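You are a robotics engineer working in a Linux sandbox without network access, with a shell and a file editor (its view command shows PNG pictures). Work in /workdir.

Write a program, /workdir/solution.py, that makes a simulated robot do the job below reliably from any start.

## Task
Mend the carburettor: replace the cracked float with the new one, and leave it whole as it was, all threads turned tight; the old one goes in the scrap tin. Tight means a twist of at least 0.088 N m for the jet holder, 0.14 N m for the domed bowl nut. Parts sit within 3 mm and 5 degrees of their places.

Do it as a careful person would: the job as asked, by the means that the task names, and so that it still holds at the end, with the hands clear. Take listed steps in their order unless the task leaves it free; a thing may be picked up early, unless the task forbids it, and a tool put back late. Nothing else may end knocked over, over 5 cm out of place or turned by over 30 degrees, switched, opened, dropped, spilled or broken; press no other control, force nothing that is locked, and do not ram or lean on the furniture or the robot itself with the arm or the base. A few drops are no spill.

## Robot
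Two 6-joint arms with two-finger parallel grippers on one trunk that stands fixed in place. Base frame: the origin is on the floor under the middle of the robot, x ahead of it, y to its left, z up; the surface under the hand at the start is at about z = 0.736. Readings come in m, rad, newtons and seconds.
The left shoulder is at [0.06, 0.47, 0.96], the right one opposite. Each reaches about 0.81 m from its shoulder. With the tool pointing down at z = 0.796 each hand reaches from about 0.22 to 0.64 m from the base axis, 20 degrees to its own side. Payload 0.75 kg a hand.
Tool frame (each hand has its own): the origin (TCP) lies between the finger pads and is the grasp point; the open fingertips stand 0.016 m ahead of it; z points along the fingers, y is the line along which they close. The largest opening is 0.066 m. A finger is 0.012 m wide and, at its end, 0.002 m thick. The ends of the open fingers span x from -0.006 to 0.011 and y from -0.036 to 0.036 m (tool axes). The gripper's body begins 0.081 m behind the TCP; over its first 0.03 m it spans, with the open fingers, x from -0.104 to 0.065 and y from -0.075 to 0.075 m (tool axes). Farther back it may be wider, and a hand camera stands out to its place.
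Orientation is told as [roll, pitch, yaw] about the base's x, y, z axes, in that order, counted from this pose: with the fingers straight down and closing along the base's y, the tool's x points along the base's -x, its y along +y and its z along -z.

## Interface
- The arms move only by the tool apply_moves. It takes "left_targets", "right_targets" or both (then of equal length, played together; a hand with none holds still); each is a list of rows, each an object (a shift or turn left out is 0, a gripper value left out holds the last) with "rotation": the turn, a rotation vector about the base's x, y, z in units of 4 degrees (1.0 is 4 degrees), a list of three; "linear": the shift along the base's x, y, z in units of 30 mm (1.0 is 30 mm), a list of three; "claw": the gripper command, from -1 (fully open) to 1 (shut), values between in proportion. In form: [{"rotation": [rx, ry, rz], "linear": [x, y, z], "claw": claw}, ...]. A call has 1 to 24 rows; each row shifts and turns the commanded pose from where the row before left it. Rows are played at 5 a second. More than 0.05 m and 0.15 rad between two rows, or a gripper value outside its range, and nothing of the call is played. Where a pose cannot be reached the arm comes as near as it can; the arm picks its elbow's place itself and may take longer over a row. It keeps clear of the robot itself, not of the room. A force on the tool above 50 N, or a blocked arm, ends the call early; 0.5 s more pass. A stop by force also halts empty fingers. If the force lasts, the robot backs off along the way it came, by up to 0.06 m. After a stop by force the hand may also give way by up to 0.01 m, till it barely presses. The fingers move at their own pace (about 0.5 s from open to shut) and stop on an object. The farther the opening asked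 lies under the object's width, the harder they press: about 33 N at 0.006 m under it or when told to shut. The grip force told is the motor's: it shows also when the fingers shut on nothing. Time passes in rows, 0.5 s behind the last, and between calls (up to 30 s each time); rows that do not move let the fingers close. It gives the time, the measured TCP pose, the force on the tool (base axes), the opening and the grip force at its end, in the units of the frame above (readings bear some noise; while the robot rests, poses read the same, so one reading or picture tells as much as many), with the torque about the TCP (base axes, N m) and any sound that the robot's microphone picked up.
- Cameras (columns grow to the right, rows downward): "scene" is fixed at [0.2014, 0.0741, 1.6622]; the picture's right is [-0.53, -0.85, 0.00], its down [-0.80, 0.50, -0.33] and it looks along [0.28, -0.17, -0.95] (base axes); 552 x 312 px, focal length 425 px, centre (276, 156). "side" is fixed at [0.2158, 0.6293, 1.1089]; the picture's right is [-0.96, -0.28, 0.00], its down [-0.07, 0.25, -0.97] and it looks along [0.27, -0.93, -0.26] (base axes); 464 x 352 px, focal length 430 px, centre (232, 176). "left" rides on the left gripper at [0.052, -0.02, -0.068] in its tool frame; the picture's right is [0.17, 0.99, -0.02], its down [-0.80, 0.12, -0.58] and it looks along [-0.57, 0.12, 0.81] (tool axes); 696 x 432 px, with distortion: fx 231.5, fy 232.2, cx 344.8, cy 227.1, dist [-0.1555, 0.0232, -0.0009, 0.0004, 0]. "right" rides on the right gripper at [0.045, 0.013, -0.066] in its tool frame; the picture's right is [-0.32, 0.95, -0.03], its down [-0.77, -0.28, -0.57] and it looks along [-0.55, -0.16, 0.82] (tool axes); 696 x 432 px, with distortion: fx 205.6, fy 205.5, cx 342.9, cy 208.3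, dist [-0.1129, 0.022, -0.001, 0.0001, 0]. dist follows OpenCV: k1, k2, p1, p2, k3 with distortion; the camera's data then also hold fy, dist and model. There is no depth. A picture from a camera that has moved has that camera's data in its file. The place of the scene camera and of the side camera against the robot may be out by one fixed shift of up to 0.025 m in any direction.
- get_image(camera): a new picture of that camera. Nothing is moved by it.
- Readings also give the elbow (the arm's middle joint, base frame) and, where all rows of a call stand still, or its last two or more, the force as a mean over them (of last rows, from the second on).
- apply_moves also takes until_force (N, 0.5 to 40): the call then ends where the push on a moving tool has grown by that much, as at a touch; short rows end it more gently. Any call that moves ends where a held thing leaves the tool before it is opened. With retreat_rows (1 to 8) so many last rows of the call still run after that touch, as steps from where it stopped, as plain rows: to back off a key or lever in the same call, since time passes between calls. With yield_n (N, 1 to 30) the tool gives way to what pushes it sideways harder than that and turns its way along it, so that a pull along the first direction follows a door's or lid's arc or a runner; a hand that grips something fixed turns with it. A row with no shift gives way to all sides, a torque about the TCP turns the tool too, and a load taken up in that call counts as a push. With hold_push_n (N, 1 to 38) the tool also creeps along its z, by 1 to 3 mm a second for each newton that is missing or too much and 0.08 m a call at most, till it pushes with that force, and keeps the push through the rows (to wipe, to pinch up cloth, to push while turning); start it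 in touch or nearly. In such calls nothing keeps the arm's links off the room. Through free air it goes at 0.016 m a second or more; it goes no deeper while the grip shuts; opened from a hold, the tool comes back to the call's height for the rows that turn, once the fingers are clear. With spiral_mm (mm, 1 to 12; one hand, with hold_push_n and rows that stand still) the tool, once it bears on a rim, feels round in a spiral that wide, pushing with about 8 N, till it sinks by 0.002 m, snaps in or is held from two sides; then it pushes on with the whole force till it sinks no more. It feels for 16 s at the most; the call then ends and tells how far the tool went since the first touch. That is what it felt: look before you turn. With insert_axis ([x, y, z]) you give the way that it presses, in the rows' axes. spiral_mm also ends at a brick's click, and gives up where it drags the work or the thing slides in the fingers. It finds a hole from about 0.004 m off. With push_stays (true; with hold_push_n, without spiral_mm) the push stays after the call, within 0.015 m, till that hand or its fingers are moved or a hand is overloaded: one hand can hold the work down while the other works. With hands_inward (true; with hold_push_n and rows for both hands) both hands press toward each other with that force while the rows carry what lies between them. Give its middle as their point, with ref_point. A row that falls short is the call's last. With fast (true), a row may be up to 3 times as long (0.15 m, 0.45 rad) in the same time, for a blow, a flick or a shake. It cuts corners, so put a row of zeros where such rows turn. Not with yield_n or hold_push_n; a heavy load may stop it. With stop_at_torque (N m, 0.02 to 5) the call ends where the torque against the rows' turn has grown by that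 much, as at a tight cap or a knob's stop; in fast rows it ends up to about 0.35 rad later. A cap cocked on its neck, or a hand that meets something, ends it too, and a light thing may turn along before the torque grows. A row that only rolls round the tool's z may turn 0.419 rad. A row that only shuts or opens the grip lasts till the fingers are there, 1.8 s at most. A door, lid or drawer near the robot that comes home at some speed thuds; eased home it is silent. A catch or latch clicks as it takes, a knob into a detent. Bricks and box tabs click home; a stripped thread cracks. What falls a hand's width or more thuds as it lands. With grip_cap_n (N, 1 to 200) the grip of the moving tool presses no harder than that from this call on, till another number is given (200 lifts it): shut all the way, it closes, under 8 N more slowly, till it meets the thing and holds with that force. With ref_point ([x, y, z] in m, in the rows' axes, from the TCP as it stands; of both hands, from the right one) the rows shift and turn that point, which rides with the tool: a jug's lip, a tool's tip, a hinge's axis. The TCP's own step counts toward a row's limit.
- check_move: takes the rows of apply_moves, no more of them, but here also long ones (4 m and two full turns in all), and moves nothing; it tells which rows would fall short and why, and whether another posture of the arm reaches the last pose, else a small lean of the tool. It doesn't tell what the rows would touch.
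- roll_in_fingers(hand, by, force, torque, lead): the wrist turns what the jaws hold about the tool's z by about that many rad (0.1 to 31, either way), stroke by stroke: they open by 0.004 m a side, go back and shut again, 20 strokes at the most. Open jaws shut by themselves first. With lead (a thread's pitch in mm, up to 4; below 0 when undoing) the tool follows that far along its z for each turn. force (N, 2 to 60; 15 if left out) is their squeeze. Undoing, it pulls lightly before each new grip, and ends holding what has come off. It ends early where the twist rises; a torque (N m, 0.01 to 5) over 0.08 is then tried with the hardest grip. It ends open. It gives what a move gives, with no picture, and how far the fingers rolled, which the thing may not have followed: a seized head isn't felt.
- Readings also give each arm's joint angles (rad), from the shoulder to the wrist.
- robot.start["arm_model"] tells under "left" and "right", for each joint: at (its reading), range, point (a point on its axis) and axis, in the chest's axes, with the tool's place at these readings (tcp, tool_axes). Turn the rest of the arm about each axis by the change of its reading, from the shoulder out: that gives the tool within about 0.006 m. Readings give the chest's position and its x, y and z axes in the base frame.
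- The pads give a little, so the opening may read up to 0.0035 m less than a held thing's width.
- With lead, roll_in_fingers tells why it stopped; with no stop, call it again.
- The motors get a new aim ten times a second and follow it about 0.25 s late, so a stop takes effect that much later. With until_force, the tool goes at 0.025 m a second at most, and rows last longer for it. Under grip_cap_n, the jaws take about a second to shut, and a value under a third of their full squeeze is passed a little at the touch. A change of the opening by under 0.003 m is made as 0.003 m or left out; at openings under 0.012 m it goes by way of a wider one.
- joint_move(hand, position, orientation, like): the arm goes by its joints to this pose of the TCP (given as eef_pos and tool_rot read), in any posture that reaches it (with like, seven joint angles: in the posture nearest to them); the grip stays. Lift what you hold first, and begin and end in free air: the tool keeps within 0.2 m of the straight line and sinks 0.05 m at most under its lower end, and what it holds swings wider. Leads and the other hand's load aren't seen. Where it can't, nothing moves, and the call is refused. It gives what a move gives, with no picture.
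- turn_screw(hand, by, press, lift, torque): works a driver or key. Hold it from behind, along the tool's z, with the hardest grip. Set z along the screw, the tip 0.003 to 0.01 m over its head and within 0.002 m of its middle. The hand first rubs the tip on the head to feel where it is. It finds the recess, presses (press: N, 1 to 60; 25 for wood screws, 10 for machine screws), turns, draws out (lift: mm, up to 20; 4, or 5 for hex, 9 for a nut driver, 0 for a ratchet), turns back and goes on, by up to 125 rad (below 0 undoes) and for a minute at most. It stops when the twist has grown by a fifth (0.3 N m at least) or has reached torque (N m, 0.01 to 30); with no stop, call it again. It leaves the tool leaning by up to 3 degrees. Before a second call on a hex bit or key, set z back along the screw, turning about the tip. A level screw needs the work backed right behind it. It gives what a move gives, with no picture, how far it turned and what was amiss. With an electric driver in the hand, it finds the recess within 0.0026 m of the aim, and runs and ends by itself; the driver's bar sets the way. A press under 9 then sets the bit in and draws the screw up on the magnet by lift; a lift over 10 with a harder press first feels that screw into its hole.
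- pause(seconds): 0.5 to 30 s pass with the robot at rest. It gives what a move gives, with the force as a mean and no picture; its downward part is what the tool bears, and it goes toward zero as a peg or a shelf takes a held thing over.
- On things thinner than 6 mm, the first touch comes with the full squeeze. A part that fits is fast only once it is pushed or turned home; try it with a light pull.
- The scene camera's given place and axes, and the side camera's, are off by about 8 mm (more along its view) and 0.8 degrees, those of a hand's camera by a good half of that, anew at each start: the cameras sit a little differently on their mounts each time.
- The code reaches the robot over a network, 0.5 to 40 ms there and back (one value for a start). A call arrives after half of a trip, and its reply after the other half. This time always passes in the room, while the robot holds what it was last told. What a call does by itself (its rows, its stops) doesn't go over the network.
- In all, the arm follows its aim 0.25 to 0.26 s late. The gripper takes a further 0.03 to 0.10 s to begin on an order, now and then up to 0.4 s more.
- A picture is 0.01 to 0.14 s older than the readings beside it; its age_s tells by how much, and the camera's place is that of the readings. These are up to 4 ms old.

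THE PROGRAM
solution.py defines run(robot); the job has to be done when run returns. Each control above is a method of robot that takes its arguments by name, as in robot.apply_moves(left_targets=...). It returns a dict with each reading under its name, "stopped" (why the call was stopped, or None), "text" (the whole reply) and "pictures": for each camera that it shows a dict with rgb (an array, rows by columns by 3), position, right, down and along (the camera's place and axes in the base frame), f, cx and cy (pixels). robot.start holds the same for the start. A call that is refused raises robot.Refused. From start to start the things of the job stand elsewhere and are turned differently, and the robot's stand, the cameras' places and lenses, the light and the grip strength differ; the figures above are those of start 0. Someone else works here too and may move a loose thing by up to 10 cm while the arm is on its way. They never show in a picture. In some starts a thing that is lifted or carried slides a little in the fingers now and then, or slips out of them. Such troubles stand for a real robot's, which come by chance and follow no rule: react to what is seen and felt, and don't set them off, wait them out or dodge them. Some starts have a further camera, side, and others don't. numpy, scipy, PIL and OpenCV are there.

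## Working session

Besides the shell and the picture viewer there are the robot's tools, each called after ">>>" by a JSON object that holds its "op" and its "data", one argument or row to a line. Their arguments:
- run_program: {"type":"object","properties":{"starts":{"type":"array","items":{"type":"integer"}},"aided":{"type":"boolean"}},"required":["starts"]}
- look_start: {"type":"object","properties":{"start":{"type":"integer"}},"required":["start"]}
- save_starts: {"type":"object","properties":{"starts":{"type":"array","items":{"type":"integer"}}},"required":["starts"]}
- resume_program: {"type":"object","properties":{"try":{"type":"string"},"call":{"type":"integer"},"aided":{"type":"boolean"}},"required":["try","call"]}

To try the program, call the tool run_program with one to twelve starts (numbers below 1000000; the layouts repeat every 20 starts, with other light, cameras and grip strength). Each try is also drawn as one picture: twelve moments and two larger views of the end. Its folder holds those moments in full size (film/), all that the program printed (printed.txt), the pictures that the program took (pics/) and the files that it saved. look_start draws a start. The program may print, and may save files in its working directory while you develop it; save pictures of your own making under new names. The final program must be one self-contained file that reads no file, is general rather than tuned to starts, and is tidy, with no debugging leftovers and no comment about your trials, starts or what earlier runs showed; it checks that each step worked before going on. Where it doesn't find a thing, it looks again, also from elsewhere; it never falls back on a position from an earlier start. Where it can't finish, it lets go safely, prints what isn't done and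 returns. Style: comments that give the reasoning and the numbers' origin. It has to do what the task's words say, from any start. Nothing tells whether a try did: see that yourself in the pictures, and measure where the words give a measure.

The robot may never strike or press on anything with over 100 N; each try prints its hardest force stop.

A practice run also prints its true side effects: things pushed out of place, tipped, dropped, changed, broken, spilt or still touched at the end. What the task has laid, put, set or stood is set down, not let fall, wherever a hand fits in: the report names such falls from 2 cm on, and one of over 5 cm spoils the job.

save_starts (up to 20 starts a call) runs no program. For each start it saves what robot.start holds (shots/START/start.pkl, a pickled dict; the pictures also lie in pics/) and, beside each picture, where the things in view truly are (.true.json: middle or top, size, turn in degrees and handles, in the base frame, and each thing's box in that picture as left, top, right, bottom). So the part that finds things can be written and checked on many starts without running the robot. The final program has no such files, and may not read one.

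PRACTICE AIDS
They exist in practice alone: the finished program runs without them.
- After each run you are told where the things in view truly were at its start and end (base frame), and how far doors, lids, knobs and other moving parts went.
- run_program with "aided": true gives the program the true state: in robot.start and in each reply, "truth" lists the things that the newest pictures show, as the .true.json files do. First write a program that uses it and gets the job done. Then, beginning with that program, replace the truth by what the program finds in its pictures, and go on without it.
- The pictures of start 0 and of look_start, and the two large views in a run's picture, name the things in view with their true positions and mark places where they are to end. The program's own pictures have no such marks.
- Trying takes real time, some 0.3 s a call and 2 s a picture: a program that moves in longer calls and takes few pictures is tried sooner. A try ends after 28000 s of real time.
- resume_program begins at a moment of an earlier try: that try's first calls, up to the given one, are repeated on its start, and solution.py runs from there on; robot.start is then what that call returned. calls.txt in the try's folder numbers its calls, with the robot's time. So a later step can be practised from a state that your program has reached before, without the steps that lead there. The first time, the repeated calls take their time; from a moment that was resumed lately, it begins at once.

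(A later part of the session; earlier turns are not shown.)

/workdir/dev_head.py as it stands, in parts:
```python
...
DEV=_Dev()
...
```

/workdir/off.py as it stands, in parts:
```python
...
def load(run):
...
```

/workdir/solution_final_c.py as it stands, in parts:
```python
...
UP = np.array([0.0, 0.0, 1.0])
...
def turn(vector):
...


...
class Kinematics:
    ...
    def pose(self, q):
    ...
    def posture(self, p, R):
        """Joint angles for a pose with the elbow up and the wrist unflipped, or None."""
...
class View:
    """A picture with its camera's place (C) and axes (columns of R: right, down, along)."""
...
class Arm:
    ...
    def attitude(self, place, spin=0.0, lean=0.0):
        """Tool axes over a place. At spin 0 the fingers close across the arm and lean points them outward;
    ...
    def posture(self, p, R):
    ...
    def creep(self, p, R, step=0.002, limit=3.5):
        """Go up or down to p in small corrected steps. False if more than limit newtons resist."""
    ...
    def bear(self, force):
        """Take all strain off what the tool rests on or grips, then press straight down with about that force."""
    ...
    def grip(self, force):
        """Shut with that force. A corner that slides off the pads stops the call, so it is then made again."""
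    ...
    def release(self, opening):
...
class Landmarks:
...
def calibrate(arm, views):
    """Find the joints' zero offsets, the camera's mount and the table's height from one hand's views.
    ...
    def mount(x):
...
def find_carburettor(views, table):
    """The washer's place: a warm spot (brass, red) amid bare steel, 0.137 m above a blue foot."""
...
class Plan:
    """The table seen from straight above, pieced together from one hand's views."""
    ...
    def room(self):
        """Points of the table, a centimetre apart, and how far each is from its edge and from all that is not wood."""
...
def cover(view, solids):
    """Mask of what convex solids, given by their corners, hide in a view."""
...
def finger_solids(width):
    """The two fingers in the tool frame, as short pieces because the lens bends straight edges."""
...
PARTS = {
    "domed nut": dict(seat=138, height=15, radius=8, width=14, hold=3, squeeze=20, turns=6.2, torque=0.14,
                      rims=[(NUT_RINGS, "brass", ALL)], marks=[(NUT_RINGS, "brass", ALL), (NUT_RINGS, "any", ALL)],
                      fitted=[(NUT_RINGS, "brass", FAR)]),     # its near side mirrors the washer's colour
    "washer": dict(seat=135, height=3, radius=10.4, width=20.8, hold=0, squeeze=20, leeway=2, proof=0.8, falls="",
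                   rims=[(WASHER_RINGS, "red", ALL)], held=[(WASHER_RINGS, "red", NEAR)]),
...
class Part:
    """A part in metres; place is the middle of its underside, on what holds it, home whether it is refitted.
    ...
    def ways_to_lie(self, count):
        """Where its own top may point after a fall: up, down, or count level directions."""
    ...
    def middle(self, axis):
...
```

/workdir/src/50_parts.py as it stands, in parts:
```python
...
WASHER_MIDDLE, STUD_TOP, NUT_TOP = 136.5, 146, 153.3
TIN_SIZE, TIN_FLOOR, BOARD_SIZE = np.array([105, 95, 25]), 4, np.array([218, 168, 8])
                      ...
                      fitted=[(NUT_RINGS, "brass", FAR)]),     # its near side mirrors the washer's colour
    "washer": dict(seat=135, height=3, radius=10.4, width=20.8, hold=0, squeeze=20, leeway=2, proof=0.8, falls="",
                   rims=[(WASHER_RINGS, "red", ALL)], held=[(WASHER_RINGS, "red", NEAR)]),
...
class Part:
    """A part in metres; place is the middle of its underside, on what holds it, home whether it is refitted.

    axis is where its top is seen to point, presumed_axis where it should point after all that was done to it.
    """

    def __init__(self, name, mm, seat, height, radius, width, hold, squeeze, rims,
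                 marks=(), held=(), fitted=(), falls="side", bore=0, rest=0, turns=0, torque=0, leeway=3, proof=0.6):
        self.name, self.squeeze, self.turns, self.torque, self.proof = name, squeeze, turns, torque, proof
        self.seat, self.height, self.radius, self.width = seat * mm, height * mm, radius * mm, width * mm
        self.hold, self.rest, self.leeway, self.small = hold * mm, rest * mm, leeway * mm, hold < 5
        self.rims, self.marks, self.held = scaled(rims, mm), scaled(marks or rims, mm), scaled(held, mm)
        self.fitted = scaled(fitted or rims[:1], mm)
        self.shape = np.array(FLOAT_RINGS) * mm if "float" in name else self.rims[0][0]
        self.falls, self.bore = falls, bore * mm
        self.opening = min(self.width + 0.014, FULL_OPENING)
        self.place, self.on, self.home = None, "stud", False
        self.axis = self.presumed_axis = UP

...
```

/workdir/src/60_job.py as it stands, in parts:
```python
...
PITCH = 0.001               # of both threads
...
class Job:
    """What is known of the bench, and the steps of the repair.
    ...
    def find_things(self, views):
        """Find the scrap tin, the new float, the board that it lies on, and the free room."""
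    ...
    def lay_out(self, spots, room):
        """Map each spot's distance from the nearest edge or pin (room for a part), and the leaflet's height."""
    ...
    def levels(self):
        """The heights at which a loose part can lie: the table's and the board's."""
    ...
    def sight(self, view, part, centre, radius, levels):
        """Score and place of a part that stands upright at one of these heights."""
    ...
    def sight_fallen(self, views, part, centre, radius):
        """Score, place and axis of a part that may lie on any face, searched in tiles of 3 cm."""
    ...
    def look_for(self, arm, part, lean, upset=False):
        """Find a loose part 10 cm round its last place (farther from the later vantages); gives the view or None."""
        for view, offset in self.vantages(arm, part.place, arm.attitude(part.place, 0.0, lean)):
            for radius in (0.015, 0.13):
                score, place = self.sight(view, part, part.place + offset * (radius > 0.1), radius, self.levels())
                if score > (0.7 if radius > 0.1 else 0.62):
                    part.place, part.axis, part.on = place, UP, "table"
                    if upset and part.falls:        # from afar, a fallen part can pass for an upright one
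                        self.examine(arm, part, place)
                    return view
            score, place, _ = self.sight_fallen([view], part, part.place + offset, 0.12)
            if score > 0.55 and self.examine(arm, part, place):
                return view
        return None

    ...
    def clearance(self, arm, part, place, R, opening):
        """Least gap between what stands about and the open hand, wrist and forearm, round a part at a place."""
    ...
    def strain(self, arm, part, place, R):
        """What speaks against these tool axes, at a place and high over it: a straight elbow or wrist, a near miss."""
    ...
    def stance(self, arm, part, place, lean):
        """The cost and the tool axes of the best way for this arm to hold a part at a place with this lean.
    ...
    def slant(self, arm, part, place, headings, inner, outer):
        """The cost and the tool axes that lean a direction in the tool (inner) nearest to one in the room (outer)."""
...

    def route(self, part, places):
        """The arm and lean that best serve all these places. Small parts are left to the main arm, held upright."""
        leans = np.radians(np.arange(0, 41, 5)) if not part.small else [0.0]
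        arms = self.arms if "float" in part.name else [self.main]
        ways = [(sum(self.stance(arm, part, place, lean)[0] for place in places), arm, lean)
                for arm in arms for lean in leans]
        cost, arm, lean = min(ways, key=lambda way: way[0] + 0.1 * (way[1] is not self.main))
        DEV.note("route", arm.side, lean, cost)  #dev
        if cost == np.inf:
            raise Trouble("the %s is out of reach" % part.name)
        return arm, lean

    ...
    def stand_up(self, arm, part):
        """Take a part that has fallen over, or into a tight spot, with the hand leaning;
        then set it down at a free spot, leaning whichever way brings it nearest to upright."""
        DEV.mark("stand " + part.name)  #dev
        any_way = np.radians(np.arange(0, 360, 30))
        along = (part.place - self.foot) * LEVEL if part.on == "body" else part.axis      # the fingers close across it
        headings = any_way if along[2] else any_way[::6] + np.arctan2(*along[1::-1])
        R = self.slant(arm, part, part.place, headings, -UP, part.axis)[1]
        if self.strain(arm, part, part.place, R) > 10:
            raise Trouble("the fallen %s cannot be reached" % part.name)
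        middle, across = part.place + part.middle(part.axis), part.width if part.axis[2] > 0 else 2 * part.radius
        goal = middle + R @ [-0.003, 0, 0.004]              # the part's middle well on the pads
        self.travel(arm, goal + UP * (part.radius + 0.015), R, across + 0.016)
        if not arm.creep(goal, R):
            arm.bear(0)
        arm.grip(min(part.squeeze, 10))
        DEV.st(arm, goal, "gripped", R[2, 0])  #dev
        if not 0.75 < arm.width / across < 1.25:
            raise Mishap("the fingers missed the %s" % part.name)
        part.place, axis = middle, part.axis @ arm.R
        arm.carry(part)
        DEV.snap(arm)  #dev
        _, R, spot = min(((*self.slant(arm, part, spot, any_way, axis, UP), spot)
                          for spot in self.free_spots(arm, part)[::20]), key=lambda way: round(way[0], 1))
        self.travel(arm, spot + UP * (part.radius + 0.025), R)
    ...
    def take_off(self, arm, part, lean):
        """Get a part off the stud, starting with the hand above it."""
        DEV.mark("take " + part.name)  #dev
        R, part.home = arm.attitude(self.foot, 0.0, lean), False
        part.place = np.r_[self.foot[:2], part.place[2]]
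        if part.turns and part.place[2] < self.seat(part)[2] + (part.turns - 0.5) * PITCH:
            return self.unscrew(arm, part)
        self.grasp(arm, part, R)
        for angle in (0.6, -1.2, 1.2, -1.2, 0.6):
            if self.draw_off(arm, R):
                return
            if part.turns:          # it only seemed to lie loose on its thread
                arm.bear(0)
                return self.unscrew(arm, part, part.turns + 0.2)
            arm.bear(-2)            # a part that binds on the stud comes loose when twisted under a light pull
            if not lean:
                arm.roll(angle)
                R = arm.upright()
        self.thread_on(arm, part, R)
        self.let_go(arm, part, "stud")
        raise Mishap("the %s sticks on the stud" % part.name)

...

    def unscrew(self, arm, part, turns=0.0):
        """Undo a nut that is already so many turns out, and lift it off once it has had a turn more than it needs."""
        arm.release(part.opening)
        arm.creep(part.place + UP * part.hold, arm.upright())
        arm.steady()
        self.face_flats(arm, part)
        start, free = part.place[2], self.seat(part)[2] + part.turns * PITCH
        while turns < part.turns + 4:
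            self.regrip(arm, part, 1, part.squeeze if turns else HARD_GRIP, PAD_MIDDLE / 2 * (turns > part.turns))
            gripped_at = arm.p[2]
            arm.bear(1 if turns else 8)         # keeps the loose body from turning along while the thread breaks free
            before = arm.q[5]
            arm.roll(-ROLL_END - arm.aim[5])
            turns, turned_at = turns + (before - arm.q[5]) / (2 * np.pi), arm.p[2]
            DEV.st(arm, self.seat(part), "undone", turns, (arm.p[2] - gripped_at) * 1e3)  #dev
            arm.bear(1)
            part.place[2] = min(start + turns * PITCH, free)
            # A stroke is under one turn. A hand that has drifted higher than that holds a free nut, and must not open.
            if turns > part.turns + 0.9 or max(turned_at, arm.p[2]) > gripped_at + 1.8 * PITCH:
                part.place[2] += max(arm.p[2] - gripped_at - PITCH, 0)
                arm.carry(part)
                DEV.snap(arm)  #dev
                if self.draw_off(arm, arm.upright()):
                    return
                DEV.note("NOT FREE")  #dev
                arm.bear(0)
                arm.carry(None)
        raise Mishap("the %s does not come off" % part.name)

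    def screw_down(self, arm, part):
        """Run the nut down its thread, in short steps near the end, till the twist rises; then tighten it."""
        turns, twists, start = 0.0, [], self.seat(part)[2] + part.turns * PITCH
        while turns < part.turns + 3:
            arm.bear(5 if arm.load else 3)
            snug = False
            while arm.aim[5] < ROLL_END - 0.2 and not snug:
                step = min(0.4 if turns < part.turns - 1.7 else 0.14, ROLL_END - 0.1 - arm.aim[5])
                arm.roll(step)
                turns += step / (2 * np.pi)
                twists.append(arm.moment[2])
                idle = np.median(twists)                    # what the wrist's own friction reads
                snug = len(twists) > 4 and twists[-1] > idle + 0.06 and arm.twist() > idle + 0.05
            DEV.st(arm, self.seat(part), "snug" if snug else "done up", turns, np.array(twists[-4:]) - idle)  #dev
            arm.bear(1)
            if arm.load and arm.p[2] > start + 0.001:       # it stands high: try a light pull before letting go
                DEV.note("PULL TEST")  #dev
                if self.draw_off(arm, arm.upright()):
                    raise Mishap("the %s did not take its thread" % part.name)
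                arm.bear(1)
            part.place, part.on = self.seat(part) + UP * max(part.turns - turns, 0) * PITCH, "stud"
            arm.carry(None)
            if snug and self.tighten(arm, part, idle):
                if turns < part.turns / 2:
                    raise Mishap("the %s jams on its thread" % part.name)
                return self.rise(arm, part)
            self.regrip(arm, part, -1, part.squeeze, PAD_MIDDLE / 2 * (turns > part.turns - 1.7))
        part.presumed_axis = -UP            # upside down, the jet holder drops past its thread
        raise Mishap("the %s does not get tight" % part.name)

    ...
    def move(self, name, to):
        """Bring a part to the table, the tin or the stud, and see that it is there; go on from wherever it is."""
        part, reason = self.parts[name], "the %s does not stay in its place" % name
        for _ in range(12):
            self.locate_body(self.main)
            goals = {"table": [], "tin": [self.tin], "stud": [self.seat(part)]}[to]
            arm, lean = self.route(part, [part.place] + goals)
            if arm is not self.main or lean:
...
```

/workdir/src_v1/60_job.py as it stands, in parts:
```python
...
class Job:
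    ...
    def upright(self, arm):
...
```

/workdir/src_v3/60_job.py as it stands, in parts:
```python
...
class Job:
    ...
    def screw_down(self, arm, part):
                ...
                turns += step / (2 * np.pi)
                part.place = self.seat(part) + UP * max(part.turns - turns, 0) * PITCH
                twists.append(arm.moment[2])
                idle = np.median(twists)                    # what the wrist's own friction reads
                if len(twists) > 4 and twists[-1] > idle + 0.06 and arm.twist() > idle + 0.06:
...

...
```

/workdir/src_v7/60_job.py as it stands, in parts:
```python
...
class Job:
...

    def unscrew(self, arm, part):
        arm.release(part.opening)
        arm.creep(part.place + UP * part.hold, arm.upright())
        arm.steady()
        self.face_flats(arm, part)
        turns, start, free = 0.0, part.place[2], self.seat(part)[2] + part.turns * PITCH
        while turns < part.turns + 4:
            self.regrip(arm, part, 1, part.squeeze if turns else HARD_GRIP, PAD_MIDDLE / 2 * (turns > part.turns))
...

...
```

View /tmp/m.png

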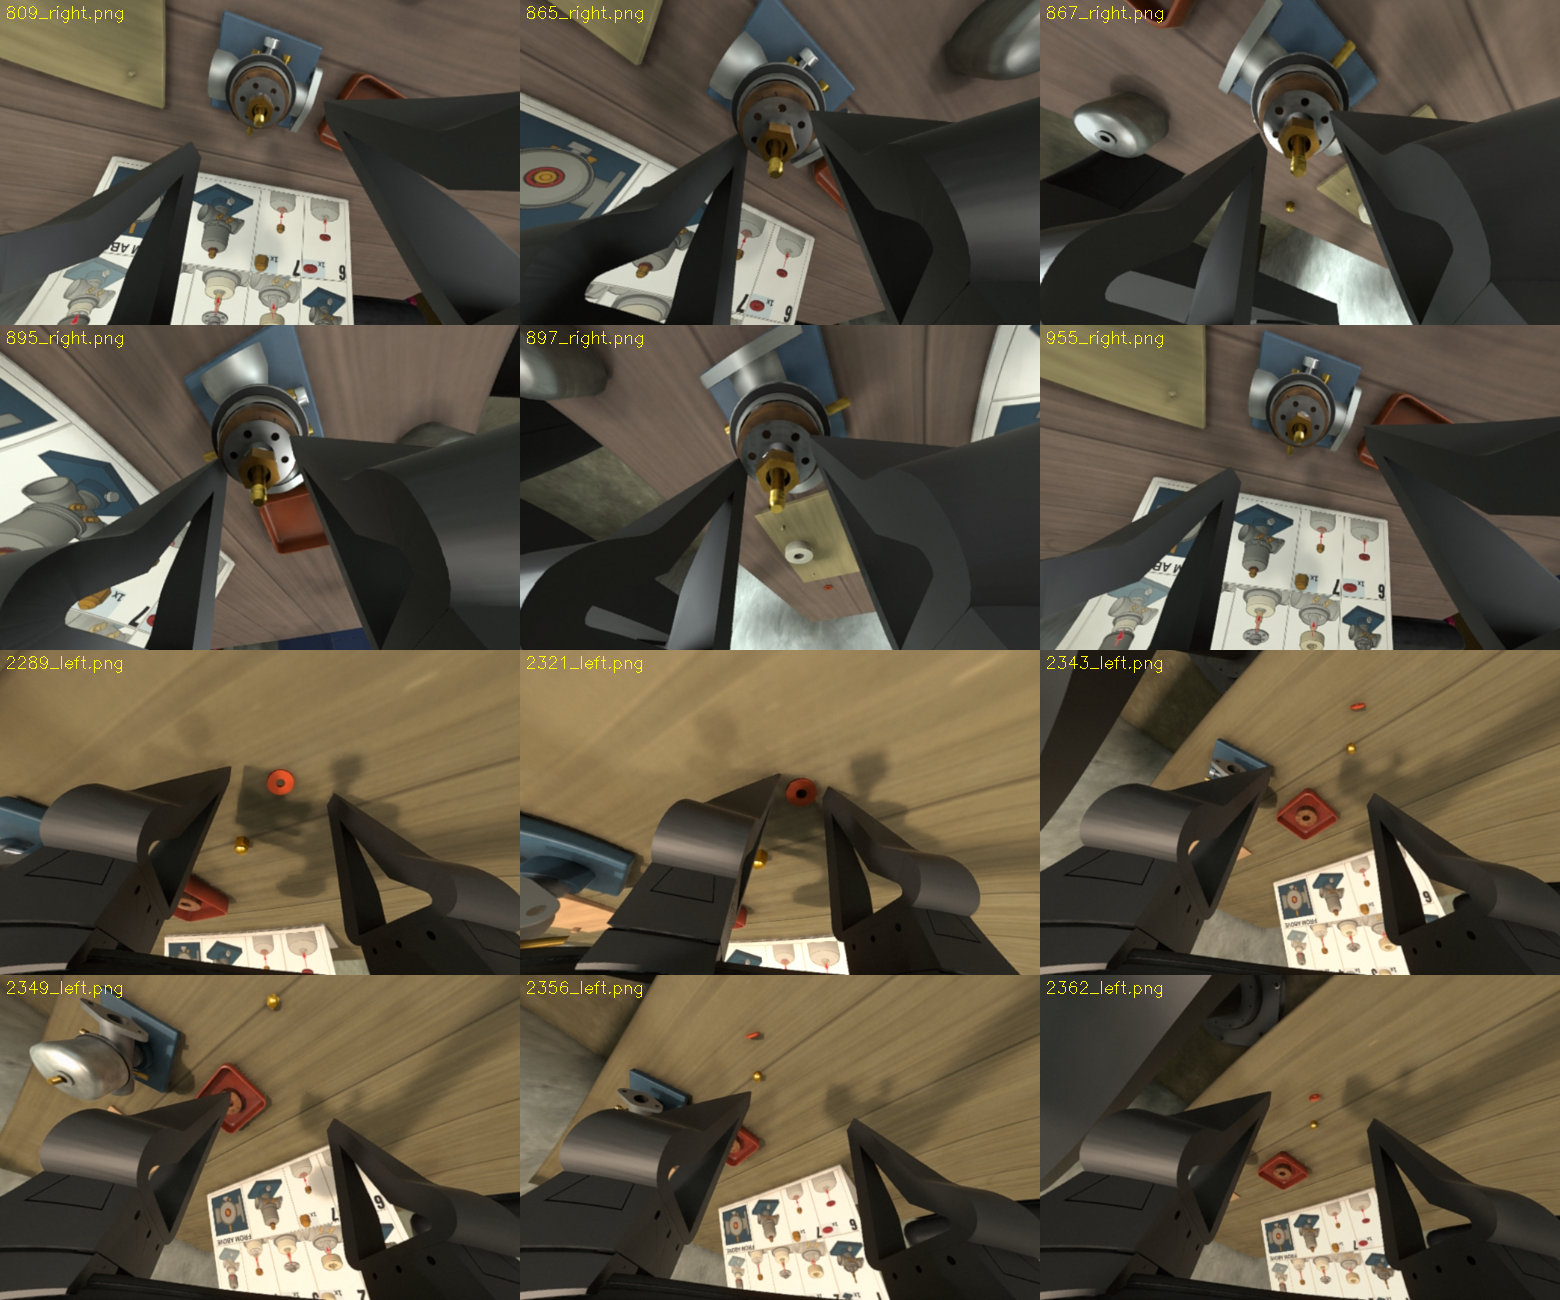

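```bash
cd /workdir && python3 - <<'E'
def sub(p,pairs):
    s=open(p).read()
    for a,b in pairs:
        assert s.count(a)==1,a
        s=s.replace(a,b)
    open(p,'w').write(s)
sub('src/50_parts.py',[
 ('leeway=2, proof=0.8, falls="",','leeway=2, proof=0.8,'),
 ('''after all that was done to it.
''','''after all that was done to it.
    undone counts the turns that a nut has been given since it was last screwed down.
'''),
 ('self.place, self.on, self.home = None, "stud", False','self.place, self.on, self.home, self.undone = None, "stud", False, 0.0'),
])
sub('src/60_job.py',[
 ('if upset and part.falls:        # from afar','if upset:           # from afar'),
 ('''        if part.turns and part.place[2] < self.seat(part)[2] + (part.turns - 0.5) * PITCH:
''','''        if part.turns and part.place[2] < self.seat(part)[2] + (part.turns + 1) * PITCH:
'''),
 ('''            if part.turns:          # it only seemed to lie loose on its thread
                arm.bear(0)
                return self.unscrew(arm, part, part.turns + 0.2)
''','''            if part.turns:          # it only seemed to be perched above its thread
                arm.bear(0)
                return self.unscrew(arm, part)
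'''),
 ('''    def unscrew(self, arm, part, turns=0.0):
        """Undo a nut that is already so many turns out, and lift it off once it has had a turn more than it needs."""
        arm.release(part.opening)
''','''    def unscrew(self, arm, part):
        """Undo a nut, and lift it off once it has had a turn more than it needs.
        Smooth pads can slide off a nut that is still on its thread, so a new try turns on from the count so far."""
        seat, turns, most = self.seat(part)[2], part.undone, max(part.undone, part.turns) + 4
        part.place[2] = seat + min(turns, part.turns) * PITCH
        arm.release(part.opening)
'''),
 ('''        start, free = part.place[2], self.seat(part)[2] + part.turns * PITCH
        while turns < part.turns + 4:
''','''        while turns < most:
'''),
 ('''            part.place[2] = min(start + turns * PITCH, free)
''','''            part.place[2], part.undone = seat + min(turns, part.turns) * PITCH, turns
'''),
 ('''# A stroke is under one turn. A hand that has drifted higher than that holds a free nut, and must not open.''',
  '''# A stroke is under one turn. A hand that has drifted higher may hold a free nut, and must not open.'''),
 ('''            part.place, part.on = self.seat(part) + UP * max(part.turns - turns, 0) * PITCH, "stud"
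''','''            part.place = self.seat(part) + UP * max(part.turns - turns, 0) * PITCH
            part.on, part.undone = "stud", 0.0
'''),
 ('''    def route(self, part, places):
        """The arm and lean that best serve all these places. Small parts are left to the main arm, held upright."""
''','''    def route(self, part, goals):
        """The arm and lean that best serve a part's place and its goals. Small parts go upright, by the main arm.
        A loose part that no such way reaches can first be fetched nearer, so its place's cost has a ceiling."""
'''),
 ('''        ways = [(sum(self.stance(arm, part, place, lean)[0] for place in places), arm, lean)
                for arm in arms for lean in leans]
''','''        ways = [(min(self.stance(arm, part, part.place, lean)[0], 100 if part.on == "table" else np.inf)
                 + sum(self.stance(arm, part, goal, lean)[0] for goal in goals), arm, lean)
                for arm in arms for lean in leans]
'''),
 ('self.route(part, [part.place] + goals)','self.route(part, goals)'),
 ('''"""Take a part that has fallen over, or into a tight spot, with the hand leaning;''','''"""Take a part that has fallen over, or lies in a tight or far spot, with the hand leaning;'''),
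])
E
grep -n "route(" src/*.py; grep -n "def finger_solids" -B8 -A14 src/*.py; cat x_common.py x_drop.py x_tip.py | head -120; ls -la --time-style=full-iso runs/046_start5*/film.png | awk '{print $7,$9}'; ls -d runs/0[34]*/log.pkl | tr '\n' ' '; grep -n "def checkpoint" -A12 dev_head.py
```

```text
src/60_job.py:460:    def route(self, part, goals):
src/60_job.py:860:            arm, lean = self.route(part, goals)
src/40_vision.py-135-    for corners in solids:
src/40_vision.py-136-        pixels = view.project(corners)
src/40_vision.py-137-        pixels = pixels[pixels[:, 0] > -999].round().astype(np.int32)
src/40_vision.py-138-        if len(pixels) > 2:
src/40_vision.py-139-            cv2.fillConvexPoly(mask, cv2.convexHull(pixels), 1)
src/40_vision.py-140-    return mask > 0
src/40_vision.py-141-
src/40_vision.py-142-
src/40_vision.py:143:def finger_solids(width):
src/40_vision.py-144-    """The two fingers in the tool frame, as short pieces because the lens bends straight edges."""
src/40_vision.py-145-    slices = [np.array([(x, side * (width / 2 + y), z) for x in (x0, x1) for y in (-0.0005, thick)])
src/40_vision.py-146-              for side in (-1, 1) for z, x0, x1, thick in FINGER]
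src/40_vision.py-147-    return [np.vstack(slices[n:n + 2]) for n in range(len(slices)) if (n + 1) % len(FINGER)]
src/40_vision.py-148-
src/40_vision.py-149-
src/40_vision.py-150-def measure(view, quality):
src/40_vision.py-151-    """A picture of one quality, scaled so that a clear edge is a step of about 1."""
src/40_vision.py-152-    red, green, blue = np.moveaxis(np.log(blur(view.rgb, 0.6) + 12), 2, 0)
src/40_vision.py-153-    image = {"red": lambda: (red - green) / 0.3,
src/40_vision.py-154-             "brass": lambda: ((red + green) / 2 - blue) / 0.4,
src/40_vision.py-155-             "not red": lambda: (2 * green - red - blue) / 0.6,
src/40_vision.py-156-             "grey": lambda: (blue - red) / 0.2,
src/40_vision.py-157-             "light": lambda: blue / 0.4,
SURVEY=[(.36,-.42,.96,.3,0,0),(.42,-.34,.98,.5,.25,0),(.28,-.30,.95,0,0,.2),(.36,-.25,.95,-.9,0,0),(.42,-.20,.96,.2,0,-.2),(.34,-.18,.95,1.4,0,0),(.34,-.16,.96,2.4,0,0),(.30,-.14,1.0,.8,-.2,0),(.40,-.08,.97,0,.3,0),(.28,-.04,.96,-.6,0,0),(.33,0,.97,.5,.3,.15),(.30,.06,.98,-.1,.45,-.15)]
def survey(a):
    m=1 if a.side=='right' else -1; V=[]
    for x,y,z,yaw,lean,sway in SURVEY:
        p=np.array([x,y*m,z]); h=np.arctan2(*(p-a.kin.shoulder)[1::-1])
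        a.glide(p,a.attitude(p,yaw*m-h,lean,sway*m),rest=4); V.append(a.look())
    calibrate(a,V); return V
def park(a):
    p=np.array([.30,.5 if a.side=='left' else -.5,1.0]); a.glide(p,a.attitude(p))
def f1(v,k=1,n=1): return '['+' '.join('%.*f'%(n,x*k) for x in v)+']'
def st(a,c,*x):
    DEV.note(*x,'d',f1(a.p+TIP*a.R[:,2]-c,1e3),'t',f1(a.R[:2,2],57.3),'w %.1f g %.0f'%(a.width*1e3,a.squeeze),'lead',f1(a.kin.pose(a.aim)[0]-a.kin.pose(a.motors)[0],1e3,0),'F',f1(a.force),'Mz %.2f l6 %.0f'%(a.moment[2],1e3*(a.aim[5]-a.motors[5])),(a.reply['stopped'] or '')[30:70],a.reply.get('sound',''))
def redness(v): return v.rgb[...,0].astype(np.float32)-v.rgb[...,1]
def locate(robot):
    a,b=Arm(robot,'right'),Arm(robot,'left'); park(b); V=survey(a)
    s,c=find_carburettor(V,a.table); W=[]
    for spin in (2.2,.7,-.8,-2.3):
        p=c+UP*.055; R=a.attitude(p,spin); a.glide(p,R); a.settle(p,R,.002); a.play([],rest=3); W.append(a.look())
    c,k,sh=fit_outline(W,[redness(v) for v in W],c,circles([(.0105,-.0015),(.0105,.0015)]),[.005,.005,.01,.05])
    DEV.note(c*1e3,k,sh,a.table)
    DEV.keep('state',dict(c=c,offsets=a.offsets,mount=a.mount,table=a.table))
    return a,c
def resume(robot):
    S=_pk.loads(_b64.b64decode(STATE)); r=robot.start; robot.start={**S['start'],**r,'pictures':S['start']['pictures']}
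    a=Arm(robot,'right'); a.offsets,a.mount,a.table=S['offsets'],S['mount'],S['table']; a.take(robot.pause(seconds=.5)); a.aim=S.get('aim',a.motors+[0,0,-.005,0,-.005,0]); a.slack=S.get('slack',a.slack)
    DEV.keep('start0',S['start']); DEV.keep('state',S)
    return a,S['c']

def tr(a,*names):
    T={o['name']:o for o in DEV.calls[-1]['reply'].get('truth',[]) if 'centre' in o}
    DEV.note('   truth',[(n,T[n]['centre'],T[n]['yaw'],T[n].get('tilt')) for n in T if any(x in n for x in names)])
def roll(a,angle,**o): return a.play([np.r_[np.zeros(5),angle]],**o)

def lower(a,p,R,push=5,step=.002,log=True):
    for i in range(40):
        e=p-a.p
        if e[2]>-.0005 or a.force[2]>push: break
        a.nudge(np.r_[.5*e[:2],max(.7*e[2],-step)],.4*turn_between(a.R,R))
        if log: st(a,p-TIP*UP,'  low')
def rise(a,h,R,step=.003):
    p=a.p+UP*h
    for i in range(40):
        e=p-a.p
        if e[2]<0: break
        a.nudge(np.r_[.5*e[:2],step],.4*turn_between(a.R,R))
def go(a,p,R,z):
    a.glide(np.r_[a.p[:2],z],a.R,pace=.015); a.glide(np.r_[p[:2],z],R,pace=.02); a.glide(p,R,pace=.015); return a.settle(p,R)
def around(a,c,h=.05,spins=(2.2,.7,-.8,-2.3),lean=0):
    W=[]
    for spin in spins:
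        R=a.attitude(c,spin,lean); p=c-R[:,2]*h; a.glide(p,R); a.settle(p,R,.003); a.play([],rest=3); W.append(a.look())
    return W
import random as _rnd
_play=Arm.play; _S=dict(job=None,left=None,n=0,rng=None,done=set())
def _play2(arm,steps,opening=None,rest=1,**o):
    job=_S['job']
    if arm.load and job and opening is None and DEV.tag.split()[0] in('put','take','set') and DEV.tag not in _S['done'] and DEV.tag in _S['plan']:
        near=norm((arm.p-job.foot)*LEVEL); h=arm.p[2]-job.table-STUD_TOP*job.mm
        if near<0.04 and 0.001<h<_S['plan'][DEV.tag]:
            _S['done'].add(DEV.tag); DEV.note('DROP',DEV.tag,(arm.p-job.foot)*1e3)
            arm.robot.apply_moves(**{arm.side+'_targets':[{'claw':1-2*(arm.width+.007)/FULL_OPENING}]})
            arm.robot.apply_moves(**{arm.side+'_targets':[{'claw':1},{'claw':1},{'claw':1}]})
            steps=[]
    return _play(arm,steps,opening,rest,**o)
Arm.play=_play2
_survey=Job.survey
def _survey2(job):
    _survey(job); _S['job']=job; r=_rnd.Random(int(job.foot[0]*1e7))
    tags=['put new float','put baffle','put jet holder','put bowl','put washer','put domed nut']
    _S['plan']={t:r.choice([.008,.008,.025,.05]) for t in tags if r.random()<.75}
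    _S['plan'].update({t:.02 for t in ['take washer','take jet holder','take domed nut','take cracked float'] if r.random()<.25}); DEV.note('PLAN',_S['plan'])
Job.survey=_survey2
TN={'domed nut':'domed bowl nut','jet holder':'jet holder','baffle':'baffle plate','bowl':'float bowl','new float':'float','washer':'washer','cracked float':'cracked float'}
def tr(robot,name):
    T=[o for o in robot.get_image(camera='right').get('truth',[]) if 'centre' in o and o['name'].endswith(TN[name])]
    DEV.note('TRUTH',name,*[(o['centre'],o['yaw'],o['tilt']) for o in T]); return T[0] if T else None
def knock(job,robot,name,heading):
    """practice only: lay an upright part on its side (the baffle falls on its hub)"""
    arm,part=job.main,job.parts[name]; job.look_for(arm,part,0.0); tr(robot,name)
    any_way=np.radians(np.arange(0,360,30))+heading; DEV.mark('knock '+name)
    R=job.slant(arm,part,part.place,any_way,-UP,-UP)[1]; middle=part.place+UP*part.height*(.7 if name=='baffle' else .5); goal=middle+R@[-.003,0,.004]
    job.travel(arm,goal+UP*(part.radius+.02),R,part.opening)
    if not arm.creep(goal,R): arm.bear(0)
    arm.grip(part.squeeze); DEV.st(arm,goal,'gripped',R[2,0]); part.place,axis=middle,UP@arm.R; arm.carry(part); DEV.snap(arm)
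    cost,R,spot=min(((*job.slant(arm,part,s,any_way[::4],axis,-UP),s) for s in job.free_spots(arm,part)[7::20]),key=lambda w:round(w[0],1))
    job.travel(arm,spot+UP*(part.radius+.025),R); arm.creep(spot-.01*UP,R); DEV.st(arm,spot,'down',R[2,0],arm.R@axis); arm.bear(0); DEV.snap(arm)
    part.place=np.r_[arm.p[:2],spot[2]]; arm.release(FULL_OPENING); arm.creep(arm.p+UP*2*part.radius,R,step=.004,limit=8)

def right(job,robot,name):
    arm,part=job.main,job.parts[name]
    for _ in range(4):
        DEV.mark('find '+name); job.track_down(arm,part,0.0,True); tr(robot,name); c=job.stance(arm,part,part.place,0.0)[0]; DEV.note('stance',float(c))
        if part.axis[2]==1 and c<1.5: break
        try: job.stand_up(arm,part)
        except Mishap as e: DEV.note('MISHAP',e); job.back_off(part)
def run(robot):
    job,n0=restore(robot); arm=job.main
    for k,name in enumerate(NAMES):
        try: knock(job,robot,name,0.9*k+.3); right(job,robot,name)
        except Trouble as e:
            DEV.note('TROUBLE',e); arm.release(FULL_OPENING); job.withdraw()
    job.withdraw(); DEV.note('DONE')
NAMES=['baffle','domed nut','jet holder','baffle','new float']
00:00:00.000000000 runs/046_start520/film.png
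00:00:00.000000000 runs/046_start523/film.png
00:00:00.000000000 runs/046_start525/film.png
00:00:00.000000000 runs/046_start527/film.png
00:00:00.000000000 runs/046_start532/film.png
00:00:00.000000000 runs/046_start533/film.png
00:00:00.000000000 runs/046_start534/film.png
00:00:00.000000000 runs/046_start535/film.png
00:00:00.000000000 runs/046_start538/film.png
00:00:00.000000000 runs/046_start539/film.png
runs/030_start201/log.pkl runs/031_start200/log.pkl runs/031_start201/log.pkl runs/031_start217/log.pkl runs/031_start218/log.pkl runs/032_start215/log.pkl runs/032_start300/log.pkl runs/032_start302/log.pkl runs/032_start304/log.pkl runs/032_start307/log.pkl runs/032_start310/log.pkl runs/032_start312/log.pkl runs/032_start318/log.pkl runs/033_start209/log.pkl runs/033_start301/log.pkl runs/033_start303/log.pkl runs/033_start305/log.pkl runs/033_start306/log.pkl runs/033_start308/log.pkl runs/033_start311/log.pkl runs/033_start313/log.pkl runs/033_start317/log.pkl runs/033_start319/log.pkl runs/034_start400/log.pkl runs/034_start401/log.pkl runs/034_start403/log.pkl runs/034_start405/log.pkl runs/034_start406/log.pkl runs/034_start409/log.pkl runs/034_start411/log.pkl runs/034_start413/log.pkl runs/034_start417/log.pkl runs/034_start419/log.pkl runs/035_start402/log.pkl runs/035_start404/log.pkl runs/035_start407/log.pkl runs/035_start408/log.pkl runs/035_start410/log.pkl runs/035_start412/log.pkl runs/035_start414/log.pkl runs/035_start415/log.pkl runs/035_start416/log.pkl runs/035_start419/log.pkl runs/040_start429/log.pkl runs/040_start433/log.pkl runs/040_start434/log.pkl runs/040_start436/log.pkl runs/040_start441/log.pkl runs/040_start442/log.pkl runs/040_start448/log.pkl runs/040_start451/log.pkl runs/040_start453/log.pkl runs/040_start473/log.pkl runs/041_start473/log.pkl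 runs/042_start436/log.pkl 17:    def checkpoint(s,job,n):
18-        def flat(o): return {k:v for k,v in o.__dict__.items() if k not in('robot','kin','reply','load','arms','parts','main','working','last_round')}
19-        s.keep('cp%d'%n,_pk.loads(_pk.dumps(dict(n=n,job=flat(job),arms=[(flat(a),a.kin.origin) for a in job.arms],parts={k:flat(p) for k,p in job.parts.items()},main=job.arms.index(job.main),working=job.arms.index(job.working)))))
20-        s.note('CP',n)
21-    def mark(s,t): s.tag=t; s.note('==',t)
22-    def keep(s,k,v): s.data[k]=v
23-    def took(s,arm):
24-        if s.calls and hasattr(arm,"aim"): s.calls[-1].update(side=arm.side,p=arm.p,R=arm.R,q=arm.q,w=arm.width,g=arm.squeeze,f=arm.force,m=arm.moment,lead=arm.kin.pose(arm.aim)[0]-arm.kin.pose(arm.motors)[0],lag=arm.aim-arm.motors)
25-    def pack(s,v):
26-        import cv2
27-        return {**{k:x for k,x in v.__dict__.items() if k not in('rgb','hidden')},'hid':cv2.imencode('.png',v.hidden.astype('uint8'))[1],'png':cv2.imencode('.jpg',v.rgb,[cv2.IMWRITE_JPEG_QUALITY,96,cv2.IMWRITE_JPEG_SAMPLING_FACTOR,cv2.IMWRITE_JPEG_SAMPLING_FACTOR_444])[1]}
28-    def recal(s,views):
29-        for v in views:
```

```bash
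cd /workdir && ls shots/527/start.pkl shots/532/start.pkl shots/513/start.pkl 2>&1; for s in 527 532; do ls runs/046_start$s/pics | grep png | sed 's/.png//' | sort -n | head -45 | tr '\n' ' '; echo; done
```

```text
ls: cannot access 'shots/527/start.pkl': No such file or directory
ls: cannot access 'shots/532/start.pkl': No such file or directory
shots/513/start.pkl
000_left 000_right 000_scene 000_side 005_right 007_right 009_right 012_right 014_right 017_right 019_right 022_right 024_right 027_right 029_right 032_right 034_right 038_left 040_left 043_left 045_left 048_left 050_left 053_left 055_left 058_left 060_left 063_left 065_left 068_left 078_left 088_left 091_left 191_left 201_left 204_left 273_left 275_left 292_left 294_left 308_left 310_left 323_left 325_left 336_left 
000_left 000_right 000_scene 000_side 005_right 007_right 009_right 012_right 014_right 017_right 019_right 022_right 024_right 027_right 029_right 032_right 034_right 038_left 040_left 043_left 045_left 048_left 050_left 053_left 055_left 058_left 060_left 063_left 065_left 068_left 077_right 085_right 089_right 177_right 183_right 187_right 254_right 256_right 270_right 273_right 284_right 286_right 313_right 315_right 333_right 
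```

>>> {"op": "save_starts", "data": {
  "starts": [527,532]
}}

```text
shots/527: start.pkl, pics/000_scene.true.json, pics/000_right.true.json, pics/000_left.true.json, pics/000_side.true.json
shots/532: start.pkl, pics/000_scene.true.json, pics/000_right.true.json, pics/000_left.true.json, pics/000_side.true.json
```

```bash
cd /workdir && grep -n "^FINGER " -B3 -A4 src/*.py; cat > t_527.py <<'E'
import off; from off import *
import json,os,sys
start=sys.argv[1]; side={'527':'left','532':'right'}[start]
st=pickle.load(open('shots/%s/start.pkl'%start,'rb'))
robot=types.SimpleNamespace(start=st); job=Job(robot); arm=job.arms[side=='left']; m0=arm.mount
def view(n):
    j=json.load(open('runs/046_start%s/pics/%s_%s.json'%(start,n,side))); j['rgb']=cv2.imread('runs/046_start%s/pics/%s_%s.png'%(start,n,side))[...,::-1].copy()
    v=View(j); R=v.R@m0[1].T; p=v.C-R@m0[0]; v.motors=arm.kin.posture(p,R)
    p,R=arm.kin.pose(v.motors+arm.offsets); v.C,v.R=p+R@arm.mount[0],R@arm.mount[1]
    v.hidden=cover(v,[p+c@R.T for c in finger_solids(.066)]); return v
S=[view(n) for n in ('005 007 009 012 014 017 019 022 024 027 029 032 034' if side=='right' else '038 040 043 045 048 050 053 055 058 060 063 065 068').split()]
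calibrate(arm,S); sc,mid=find_carburettor(S,arm.table); job.table=arm.table; job.main=arm
job.mm,job.foot=(mid[2]-job.table)/WASHER_MIDDLE,np.r_[mid[:2],job.table]
print(job.foot*1e3,job.mm*1e3)
try: job.find_things({arm:S})
except Trouble as e:
    print(e); job.board=(np.array([.443,-.23,job.table+.008]),np.radians(-87),BOARD_SIZE*job.mm); job.lay_out(*Plan(S,job.table).room())
job.parts['new float'].on='stud'; w=job.parts['washer']; w.on='table'
any_way=np.radians(np.arange(0,360,30))
if start=='527':
    w.place=np.array([.39,.25,job.table]); V={}
    for n in '2343 2349 2356 2362 2369 2376 2382'.split():
        V[n]=v=view(n); t=time.time(); s=job.sight(v,w,w.place,.13,job.levels()); f=job.sight_fallen([v],w,w.place,.12)
        print(n,round(s[0],2),s[1]*1e3,'| fallen',round(f[0],2),f[1]*1e3,f[2],round(time.time()-t,1))
        if n=='2343': near=f[1]
    f=job.sight_fallen([V[n] for n in('2343','2356','2369')],w,near,0); print('3 views',f)
    v=view('2289'); s=job.sight(v,w,np.array([.43,.25,job.table]),.05,job.levels()); print('flat',s,job.sight_fallen([v],w,s[1],0))
else:
    v=view('2423'); s=job.sight(v,w,np.array([.52,-.2,job.table]),.13,job.levels()); print(s); w.place=s[1] if s[0]>.7 else np.array([.554,-.149,job.table])
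    print(job.route(w,[job.seat(w)])[1], job.stance(arm,w,w.place,0.)[0])
    t=time.time(); c,R=job.slant(arm,w,w.place,any_way,-UP,UP); print(c,R,job.strain(arm,w,w.place,R),job.clearance(arm,w,w.place,R,w.opening),time.time()-t)
    for l in (0,5,8,10,15,20,25,30): print(l,[round(job.strain(arm,w,w.place,arm.attitude(w.place,sp,np.radians(l))),2) for sp in(0,.5,-.5)])
E
(timeout 150 python3 t_527.py 527 > /tmp/a.txt 2>&1 &  timeout 150 python3 t_527.py 532 > /tmp/b.txt 2>&1; wait); cat /tmp/a.txt /tmp/b.txt; ls runs/040_start442; for r in 429 434 441 442 448 451; do echo $r $(grep -h " main \|CP [12]$" runs/040_start$r/*.txt | cut -c1-60); done
```

```text
src/40_vision.py-2-# ---------------------------------------------------------------- finding things
src/40_vision.py-3-
src/40_vision.py-4-# Slices through a finger, measured in the hand camera: z, least x, greatest x, thickness.
src/40_vision.py:5:FINGER = [(0.0155, -0.003, 0.009, 0.005), (0.0, -0.008, 0.014, 0.016), (-0.02, -0.014, 0.019, 0.030),
src/40_vision.py-6-          (-0.04, -0.020, 0.024, 0.040), (-0.06, -0.026, 0.026, 0.045)]
src/40_vision.py-7-
src/40_vision.py-8-
src/40_vision.py-9-def tint(view, a, b):
[330.    20.   741.12] 0.9597069597069597
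2343 0.43 [335.69 241.44 741.12] | fallen 0.87 [340.2  239.8  741.12] [-0.87  0.5   0.  ] 3.1
2349 0.18 [387.2  210.   741.12] | fallen 0.43 [502.2  121.   741.12] [1. 0. 0.] 2.9
2356 0.39 [334.88 241.39 741.12] | fallen 0.87 [340.2  241.   741.12] [-0.87  0.5   0.  ] 3.1
2362 0.57 [346.37 237.44 741.12] | fallen 0.98 [339.   241.   741.12] [-0.87  0.5   0.  ] 3.0
2369 0.42 [343.65 240.93 741.12] | fallen 0.66 [340.2  239.8  741.12] [-0.87  0.5   0.  ] 3.0
2376 0.43 [331.96 237.81 741.12] | fallen 0.89 [341.4  239.8  741.12] [-0.87  0.5   0.  ] 3.1
2382 0.56 [339.71 240.08 741.12] | fallen 0.73 [340.2  241.   741.12] [-0.87  0.5   0.  ] 3.0
3 views (np.float64(0.9972310662269592), array([0.34, 0.24, 0.74]), array([-0.97,  0.26,  0.  ]))
flat (np.float64(0.11883107821146648), array([0.39, 0.22, 0.74])) (np.float64(0.3193483650684356), array([0.38, 0.21, 0.74]), array([0.97, 0.26, 0.  ]))
[396.   -80.   746.35] 1.0036630036630039
the scrap tin was not found
Traceback (most recent call last):
  File "/workdir/t_527.py", line 18, in <module>
    job.parts['new float'].on='stud'; w=job.parts['washer']; w.on='table'
    ^^^^^^^^^
AttributeError: 'Job' object has no attribute 'parts'. Did you mean: 'arms'?
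calls.txt
film
film.png
log.pkl
notes.txt
pics
printed.txt
solution.py
429 71 main right foot [ 328.81 -107.71 743.96] scale 0.9421 396 CP 1 520 CP 2
434 69 main left foot [375.54 65.18 742.53] scale 0.988 share 403 CP 1 526 CP 2
441 72 main right foot [432.93 -53.77 735.33] scale 0.9875 sha 396 CP 1 508 CP 2
442 78 main right foot [346.16 -4.02 751.33] scale 0.9685 sha 426 CP 1 545 CP 2
448 76 main left foot [381.92 15.08 747.46] scale 0.9785 shar 417 CP 1 543 CP 2
451 75 main right foot [389.34 -19.81 737.52] scale 0.9582 sha 427 CP 1 536 CP 2
```

```bash
cd /workdir && python3 - <<'E'
s=open('t_527.py').read()
s=s.replace("try: job.find_things({arm:S})","if start=='532': off.find_tin=lambda *a:(1,np.array([.413,.06,job.table]),0)\ntry: job.find_things({arm:S})")
s=s.replace("    print(job.route(","    print('flat?',job.sight_fallen([v],w,w.place,0)); v2=view('2352'); s2=job.sight(v2,w,np.array([.45,-.33,job.table]),.13,job.levels()); print(s2,'flat?',job.sight_fallen([v2,view('2356')],w,s2[1],0))\n    print(job.route(")
open('t_527.py','w').write(s)
E
timeout 100 python3 t_527.py 532; grep -n "def unscrew" -A34 src/60_job.py
```

```text
[396.   -80.   746.35] 1.0036630036630039
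(np.float64(0.8003176053365072), array([ 0.56, -0.15,  0.75]))
flat? (np.float64(1.04), array([ 0.56, -0.15,  0.75]), array([0., 0., 1.]))
(np.float64(0.9960748354593912), array([ 0.46, -0.34,  0.75])) flat? (np.float64(1.0393711411952973), array([ 0.46, -0.34,  0.75]), array([0., 0., 1.]))
0.0 inf
0.2679816144274648 [[-0.96  0.    0.26]
 [ 0.    1.    0.  ]
 [-0.26  0.   -0.96]] 0 0.016368819629762055 0.6863164901733398
0 [inf, inf, inf]
5 [np.float64(2.23), np.float64(2.32), np.float64(0.66)]
8 [np.float64(1.09), np.float64(1.19), np.float64(0.25)]
10 [np.float64(0.25), np.float64(0.52), np.float64(0.0)]
15 [np.float64(0.06), 0, np.float64(0.1)]
20 [np.float64(0.09), 0, np.float64(0.29)]
25 [np.float64(0.1), 0, np.float64(1.5)]
30 [np.float64(0.3), 0, np.float64(4.95)]
759:    def unscrew(self, arm, part):
760-        """Undo a nut, and lift it off once it has had a turn more than it needs.
761-        Smooth pads can slide off a nut that is still on its thread, so a new try turns on from the count so far."""
762-        seat, turns, most = self.seat(part)[2], part.undone, max(part.undone, part.turns) + 4
763-        part.place[2] = seat + min(turns, part.turns) * PITCH
764-        arm.release(part.opening)
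765-        arm.creep(part.place + UP * part.hold, arm.upright())
766-        arm.steady()
767-        self.face_flats(arm, part)
768-        while turns < most:
769-            self.regrip(arm, part, 1, part.squeeze if turns else HARD_GRIP, PAD_MIDDLE / 2 * (turns > part.turns))
770-            gripped_at = arm.p[2]
771-            arm.bear(1 if turns else 8)         # keeps the loose body from turning along while the thread breaks free
772-            before = arm.q[5]
773-            arm.roll(-ROLL_END - arm.aim[5])
774-            turns, turned_at = turns + (before - arm.q[5]) / (2 * np.pi), arm.p[2]
775-            DEV.st(arm, self.seat(part), "undone", turns, (arm.p[2] - gripped_at) * 1e3)  #dev
776-            arm.bear(1)
777-            part.place[2], part.undone = seat + min(turns, part.turns) * PITCH, turns
778-            # A stroke is under one turn. A hand that has drifted higher may hold a free nut, and must not open.
779-            if turns > part.turns + 0.9 or max(turned_at, arm.p[2]) > gripped_at + 1.8 * PITCH:
780-                part.place[2] += max(arm.p[2] - gripped_at - PITCH, 0)
781-                arm.carry(part)
782-                DEV.snap(arm)  #dev
783-                if self.draw_off(arm, arm.upright()):
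784-                    return
785-                DEV.note("NOT FREE")  #dev
786-                arm.bear(0)
787-                arm.carry(None)
788-        raise Mishap("the %s does not come off" % part.name)
789-
790-    def screw_down(self, arm, part):
791-        """Run the nut down its thread, in short steps near the end, till the twist rises; then tighten it."""
792-        turns, twists, start = 0.0, [], self.seat(part)[2] + part.turns * PITCH
793-        while turns < part.turns + 3:
```

```bash
cd /workdir && python3 - <<'E'
p='src/60_job.py'; s=open(p).read()
for a,b in [('''        goal = middle + R @ [-0.003, 0, 0.004]              # the part's middle well on the pads
''','''        # The part's middle goes well onto the pads; a flat washer is met only toward their lower corner.
        corner = 0.002 * np.sign(round(R[2, 0], 2)) * (part.middle(part.axis)[2] < 0.002)
        goal = middle + R @ [corner - 0.003, 0, 0.004]
'''),('''        if not arm.creep(goal, R):
            arm.bear(0)
        arm.grip(min(part.squeeze, 10))
''','''        if not arm.creep(goal, R):
            arm.bear(0 if part.hold else 3)
        arm.grip(min(part.squeeze, 10))
''')]:
    assert s.count(a)==1,a; s=s.replace(a,b)
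open(p,'w').write(s)
E
python3 build.py final && python3 - <<'E'
import solution as S, numpy as np
w=S.Part('washer',.001,**S.PARTS['washer'])
for l in (0,-.27,.27):
    R=S.turn([0,l,0])@S.FINGERS_DOWN
    print(0.002*np.sign(round(R[2,0],2))*(w.middle(w.axis)[2]<0.002), len(w.ways_to_lie(12)), w.undone)
E
grep -c "DEV\|#dev" solution.py; awk 'length>120' solution.py | wc -l; diff solution.py solution_final_c.py | grep '^<'; cp solution.py solution_final_d.py
```

```text
1814 lines
0.0 13 0.0
-0.002 13 0.0
0.002 13 0.0
0
0
<     "washer": dict(seat=135, height=3, radius=10.4, width=20.8, hold=0, squeeze=20, leeway=2, proof=0.8,
<     undone counts the turns that a nut has been given since it was last screwed down.
<         self.place, self.on, self.home, self.undone = None, "stud", False, 0.0
<                     if upset:           # from afar, a fallen part can pass for an upright one
<     def route(self, part, goals):
<         """The arm and lean that best serve a part's place and its goals. Small parts go upright, by the main arm.
<         A loose part that no such way reaches can first be fetched nearer, so its place's cost has a ceiling."""
<         ways = [(min(self.stance(arm, part, part.place, lean)[0], 100 if part.on == "table" else np.inf)
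<                  + sum(self.stance(arm, part, goal, lean)[0] for goal in goals), arm, lean)
<         """Take a part that has fallen over, or lies in a tight or far spot, with the hand leaning;
<         # The part's middle goes well onto the pads; a flat washer is met only toward their lower corner.
<         corner = 0.002 * np.sign(round(R[2, 0], 2)) * (part.middle(part.axis)[2] < 0.002)
<         goal = middle + R @ [corner - 0.003, 0, 0.004]
<             arm.bear(0 if part.hold else 3)
<         if part.turns and part.place[2] < self.seat(part)[2] + (part.turns + 1) * PITCH:
<             if part.turns:          # it only seemed to be perched above its thread
<                 return self.unscrew(arm, part)
<     def unscrew(self, arm, part):
<         """Undo a nut, and lift it off once it has had a turn more than it needs.
<         Smooth pads can slide off a nut that is still on its thread, so a new try turns on from the count so far."""
<         seat, turns, most = self.seat(part)[2], part.undone, max(part.undone, part.turns) + 4
<         part.place[2] = seat + min(turns, part.turns) * PITCH
<         while turns < most:
<             part.place[2], part.undone = seat + min(turns, part.turns) * PITCH, turns
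<             # A stroke is under one turn. A hand that has drifted higher may hold a free nut, and must not open.
<             part.place = self.seat(part) + UP * max(part.turns - turns, 0) * PITCH
<             part.on, part.undone = "stud", 0.0
<             arm, lean = self.route(part, goals)
```

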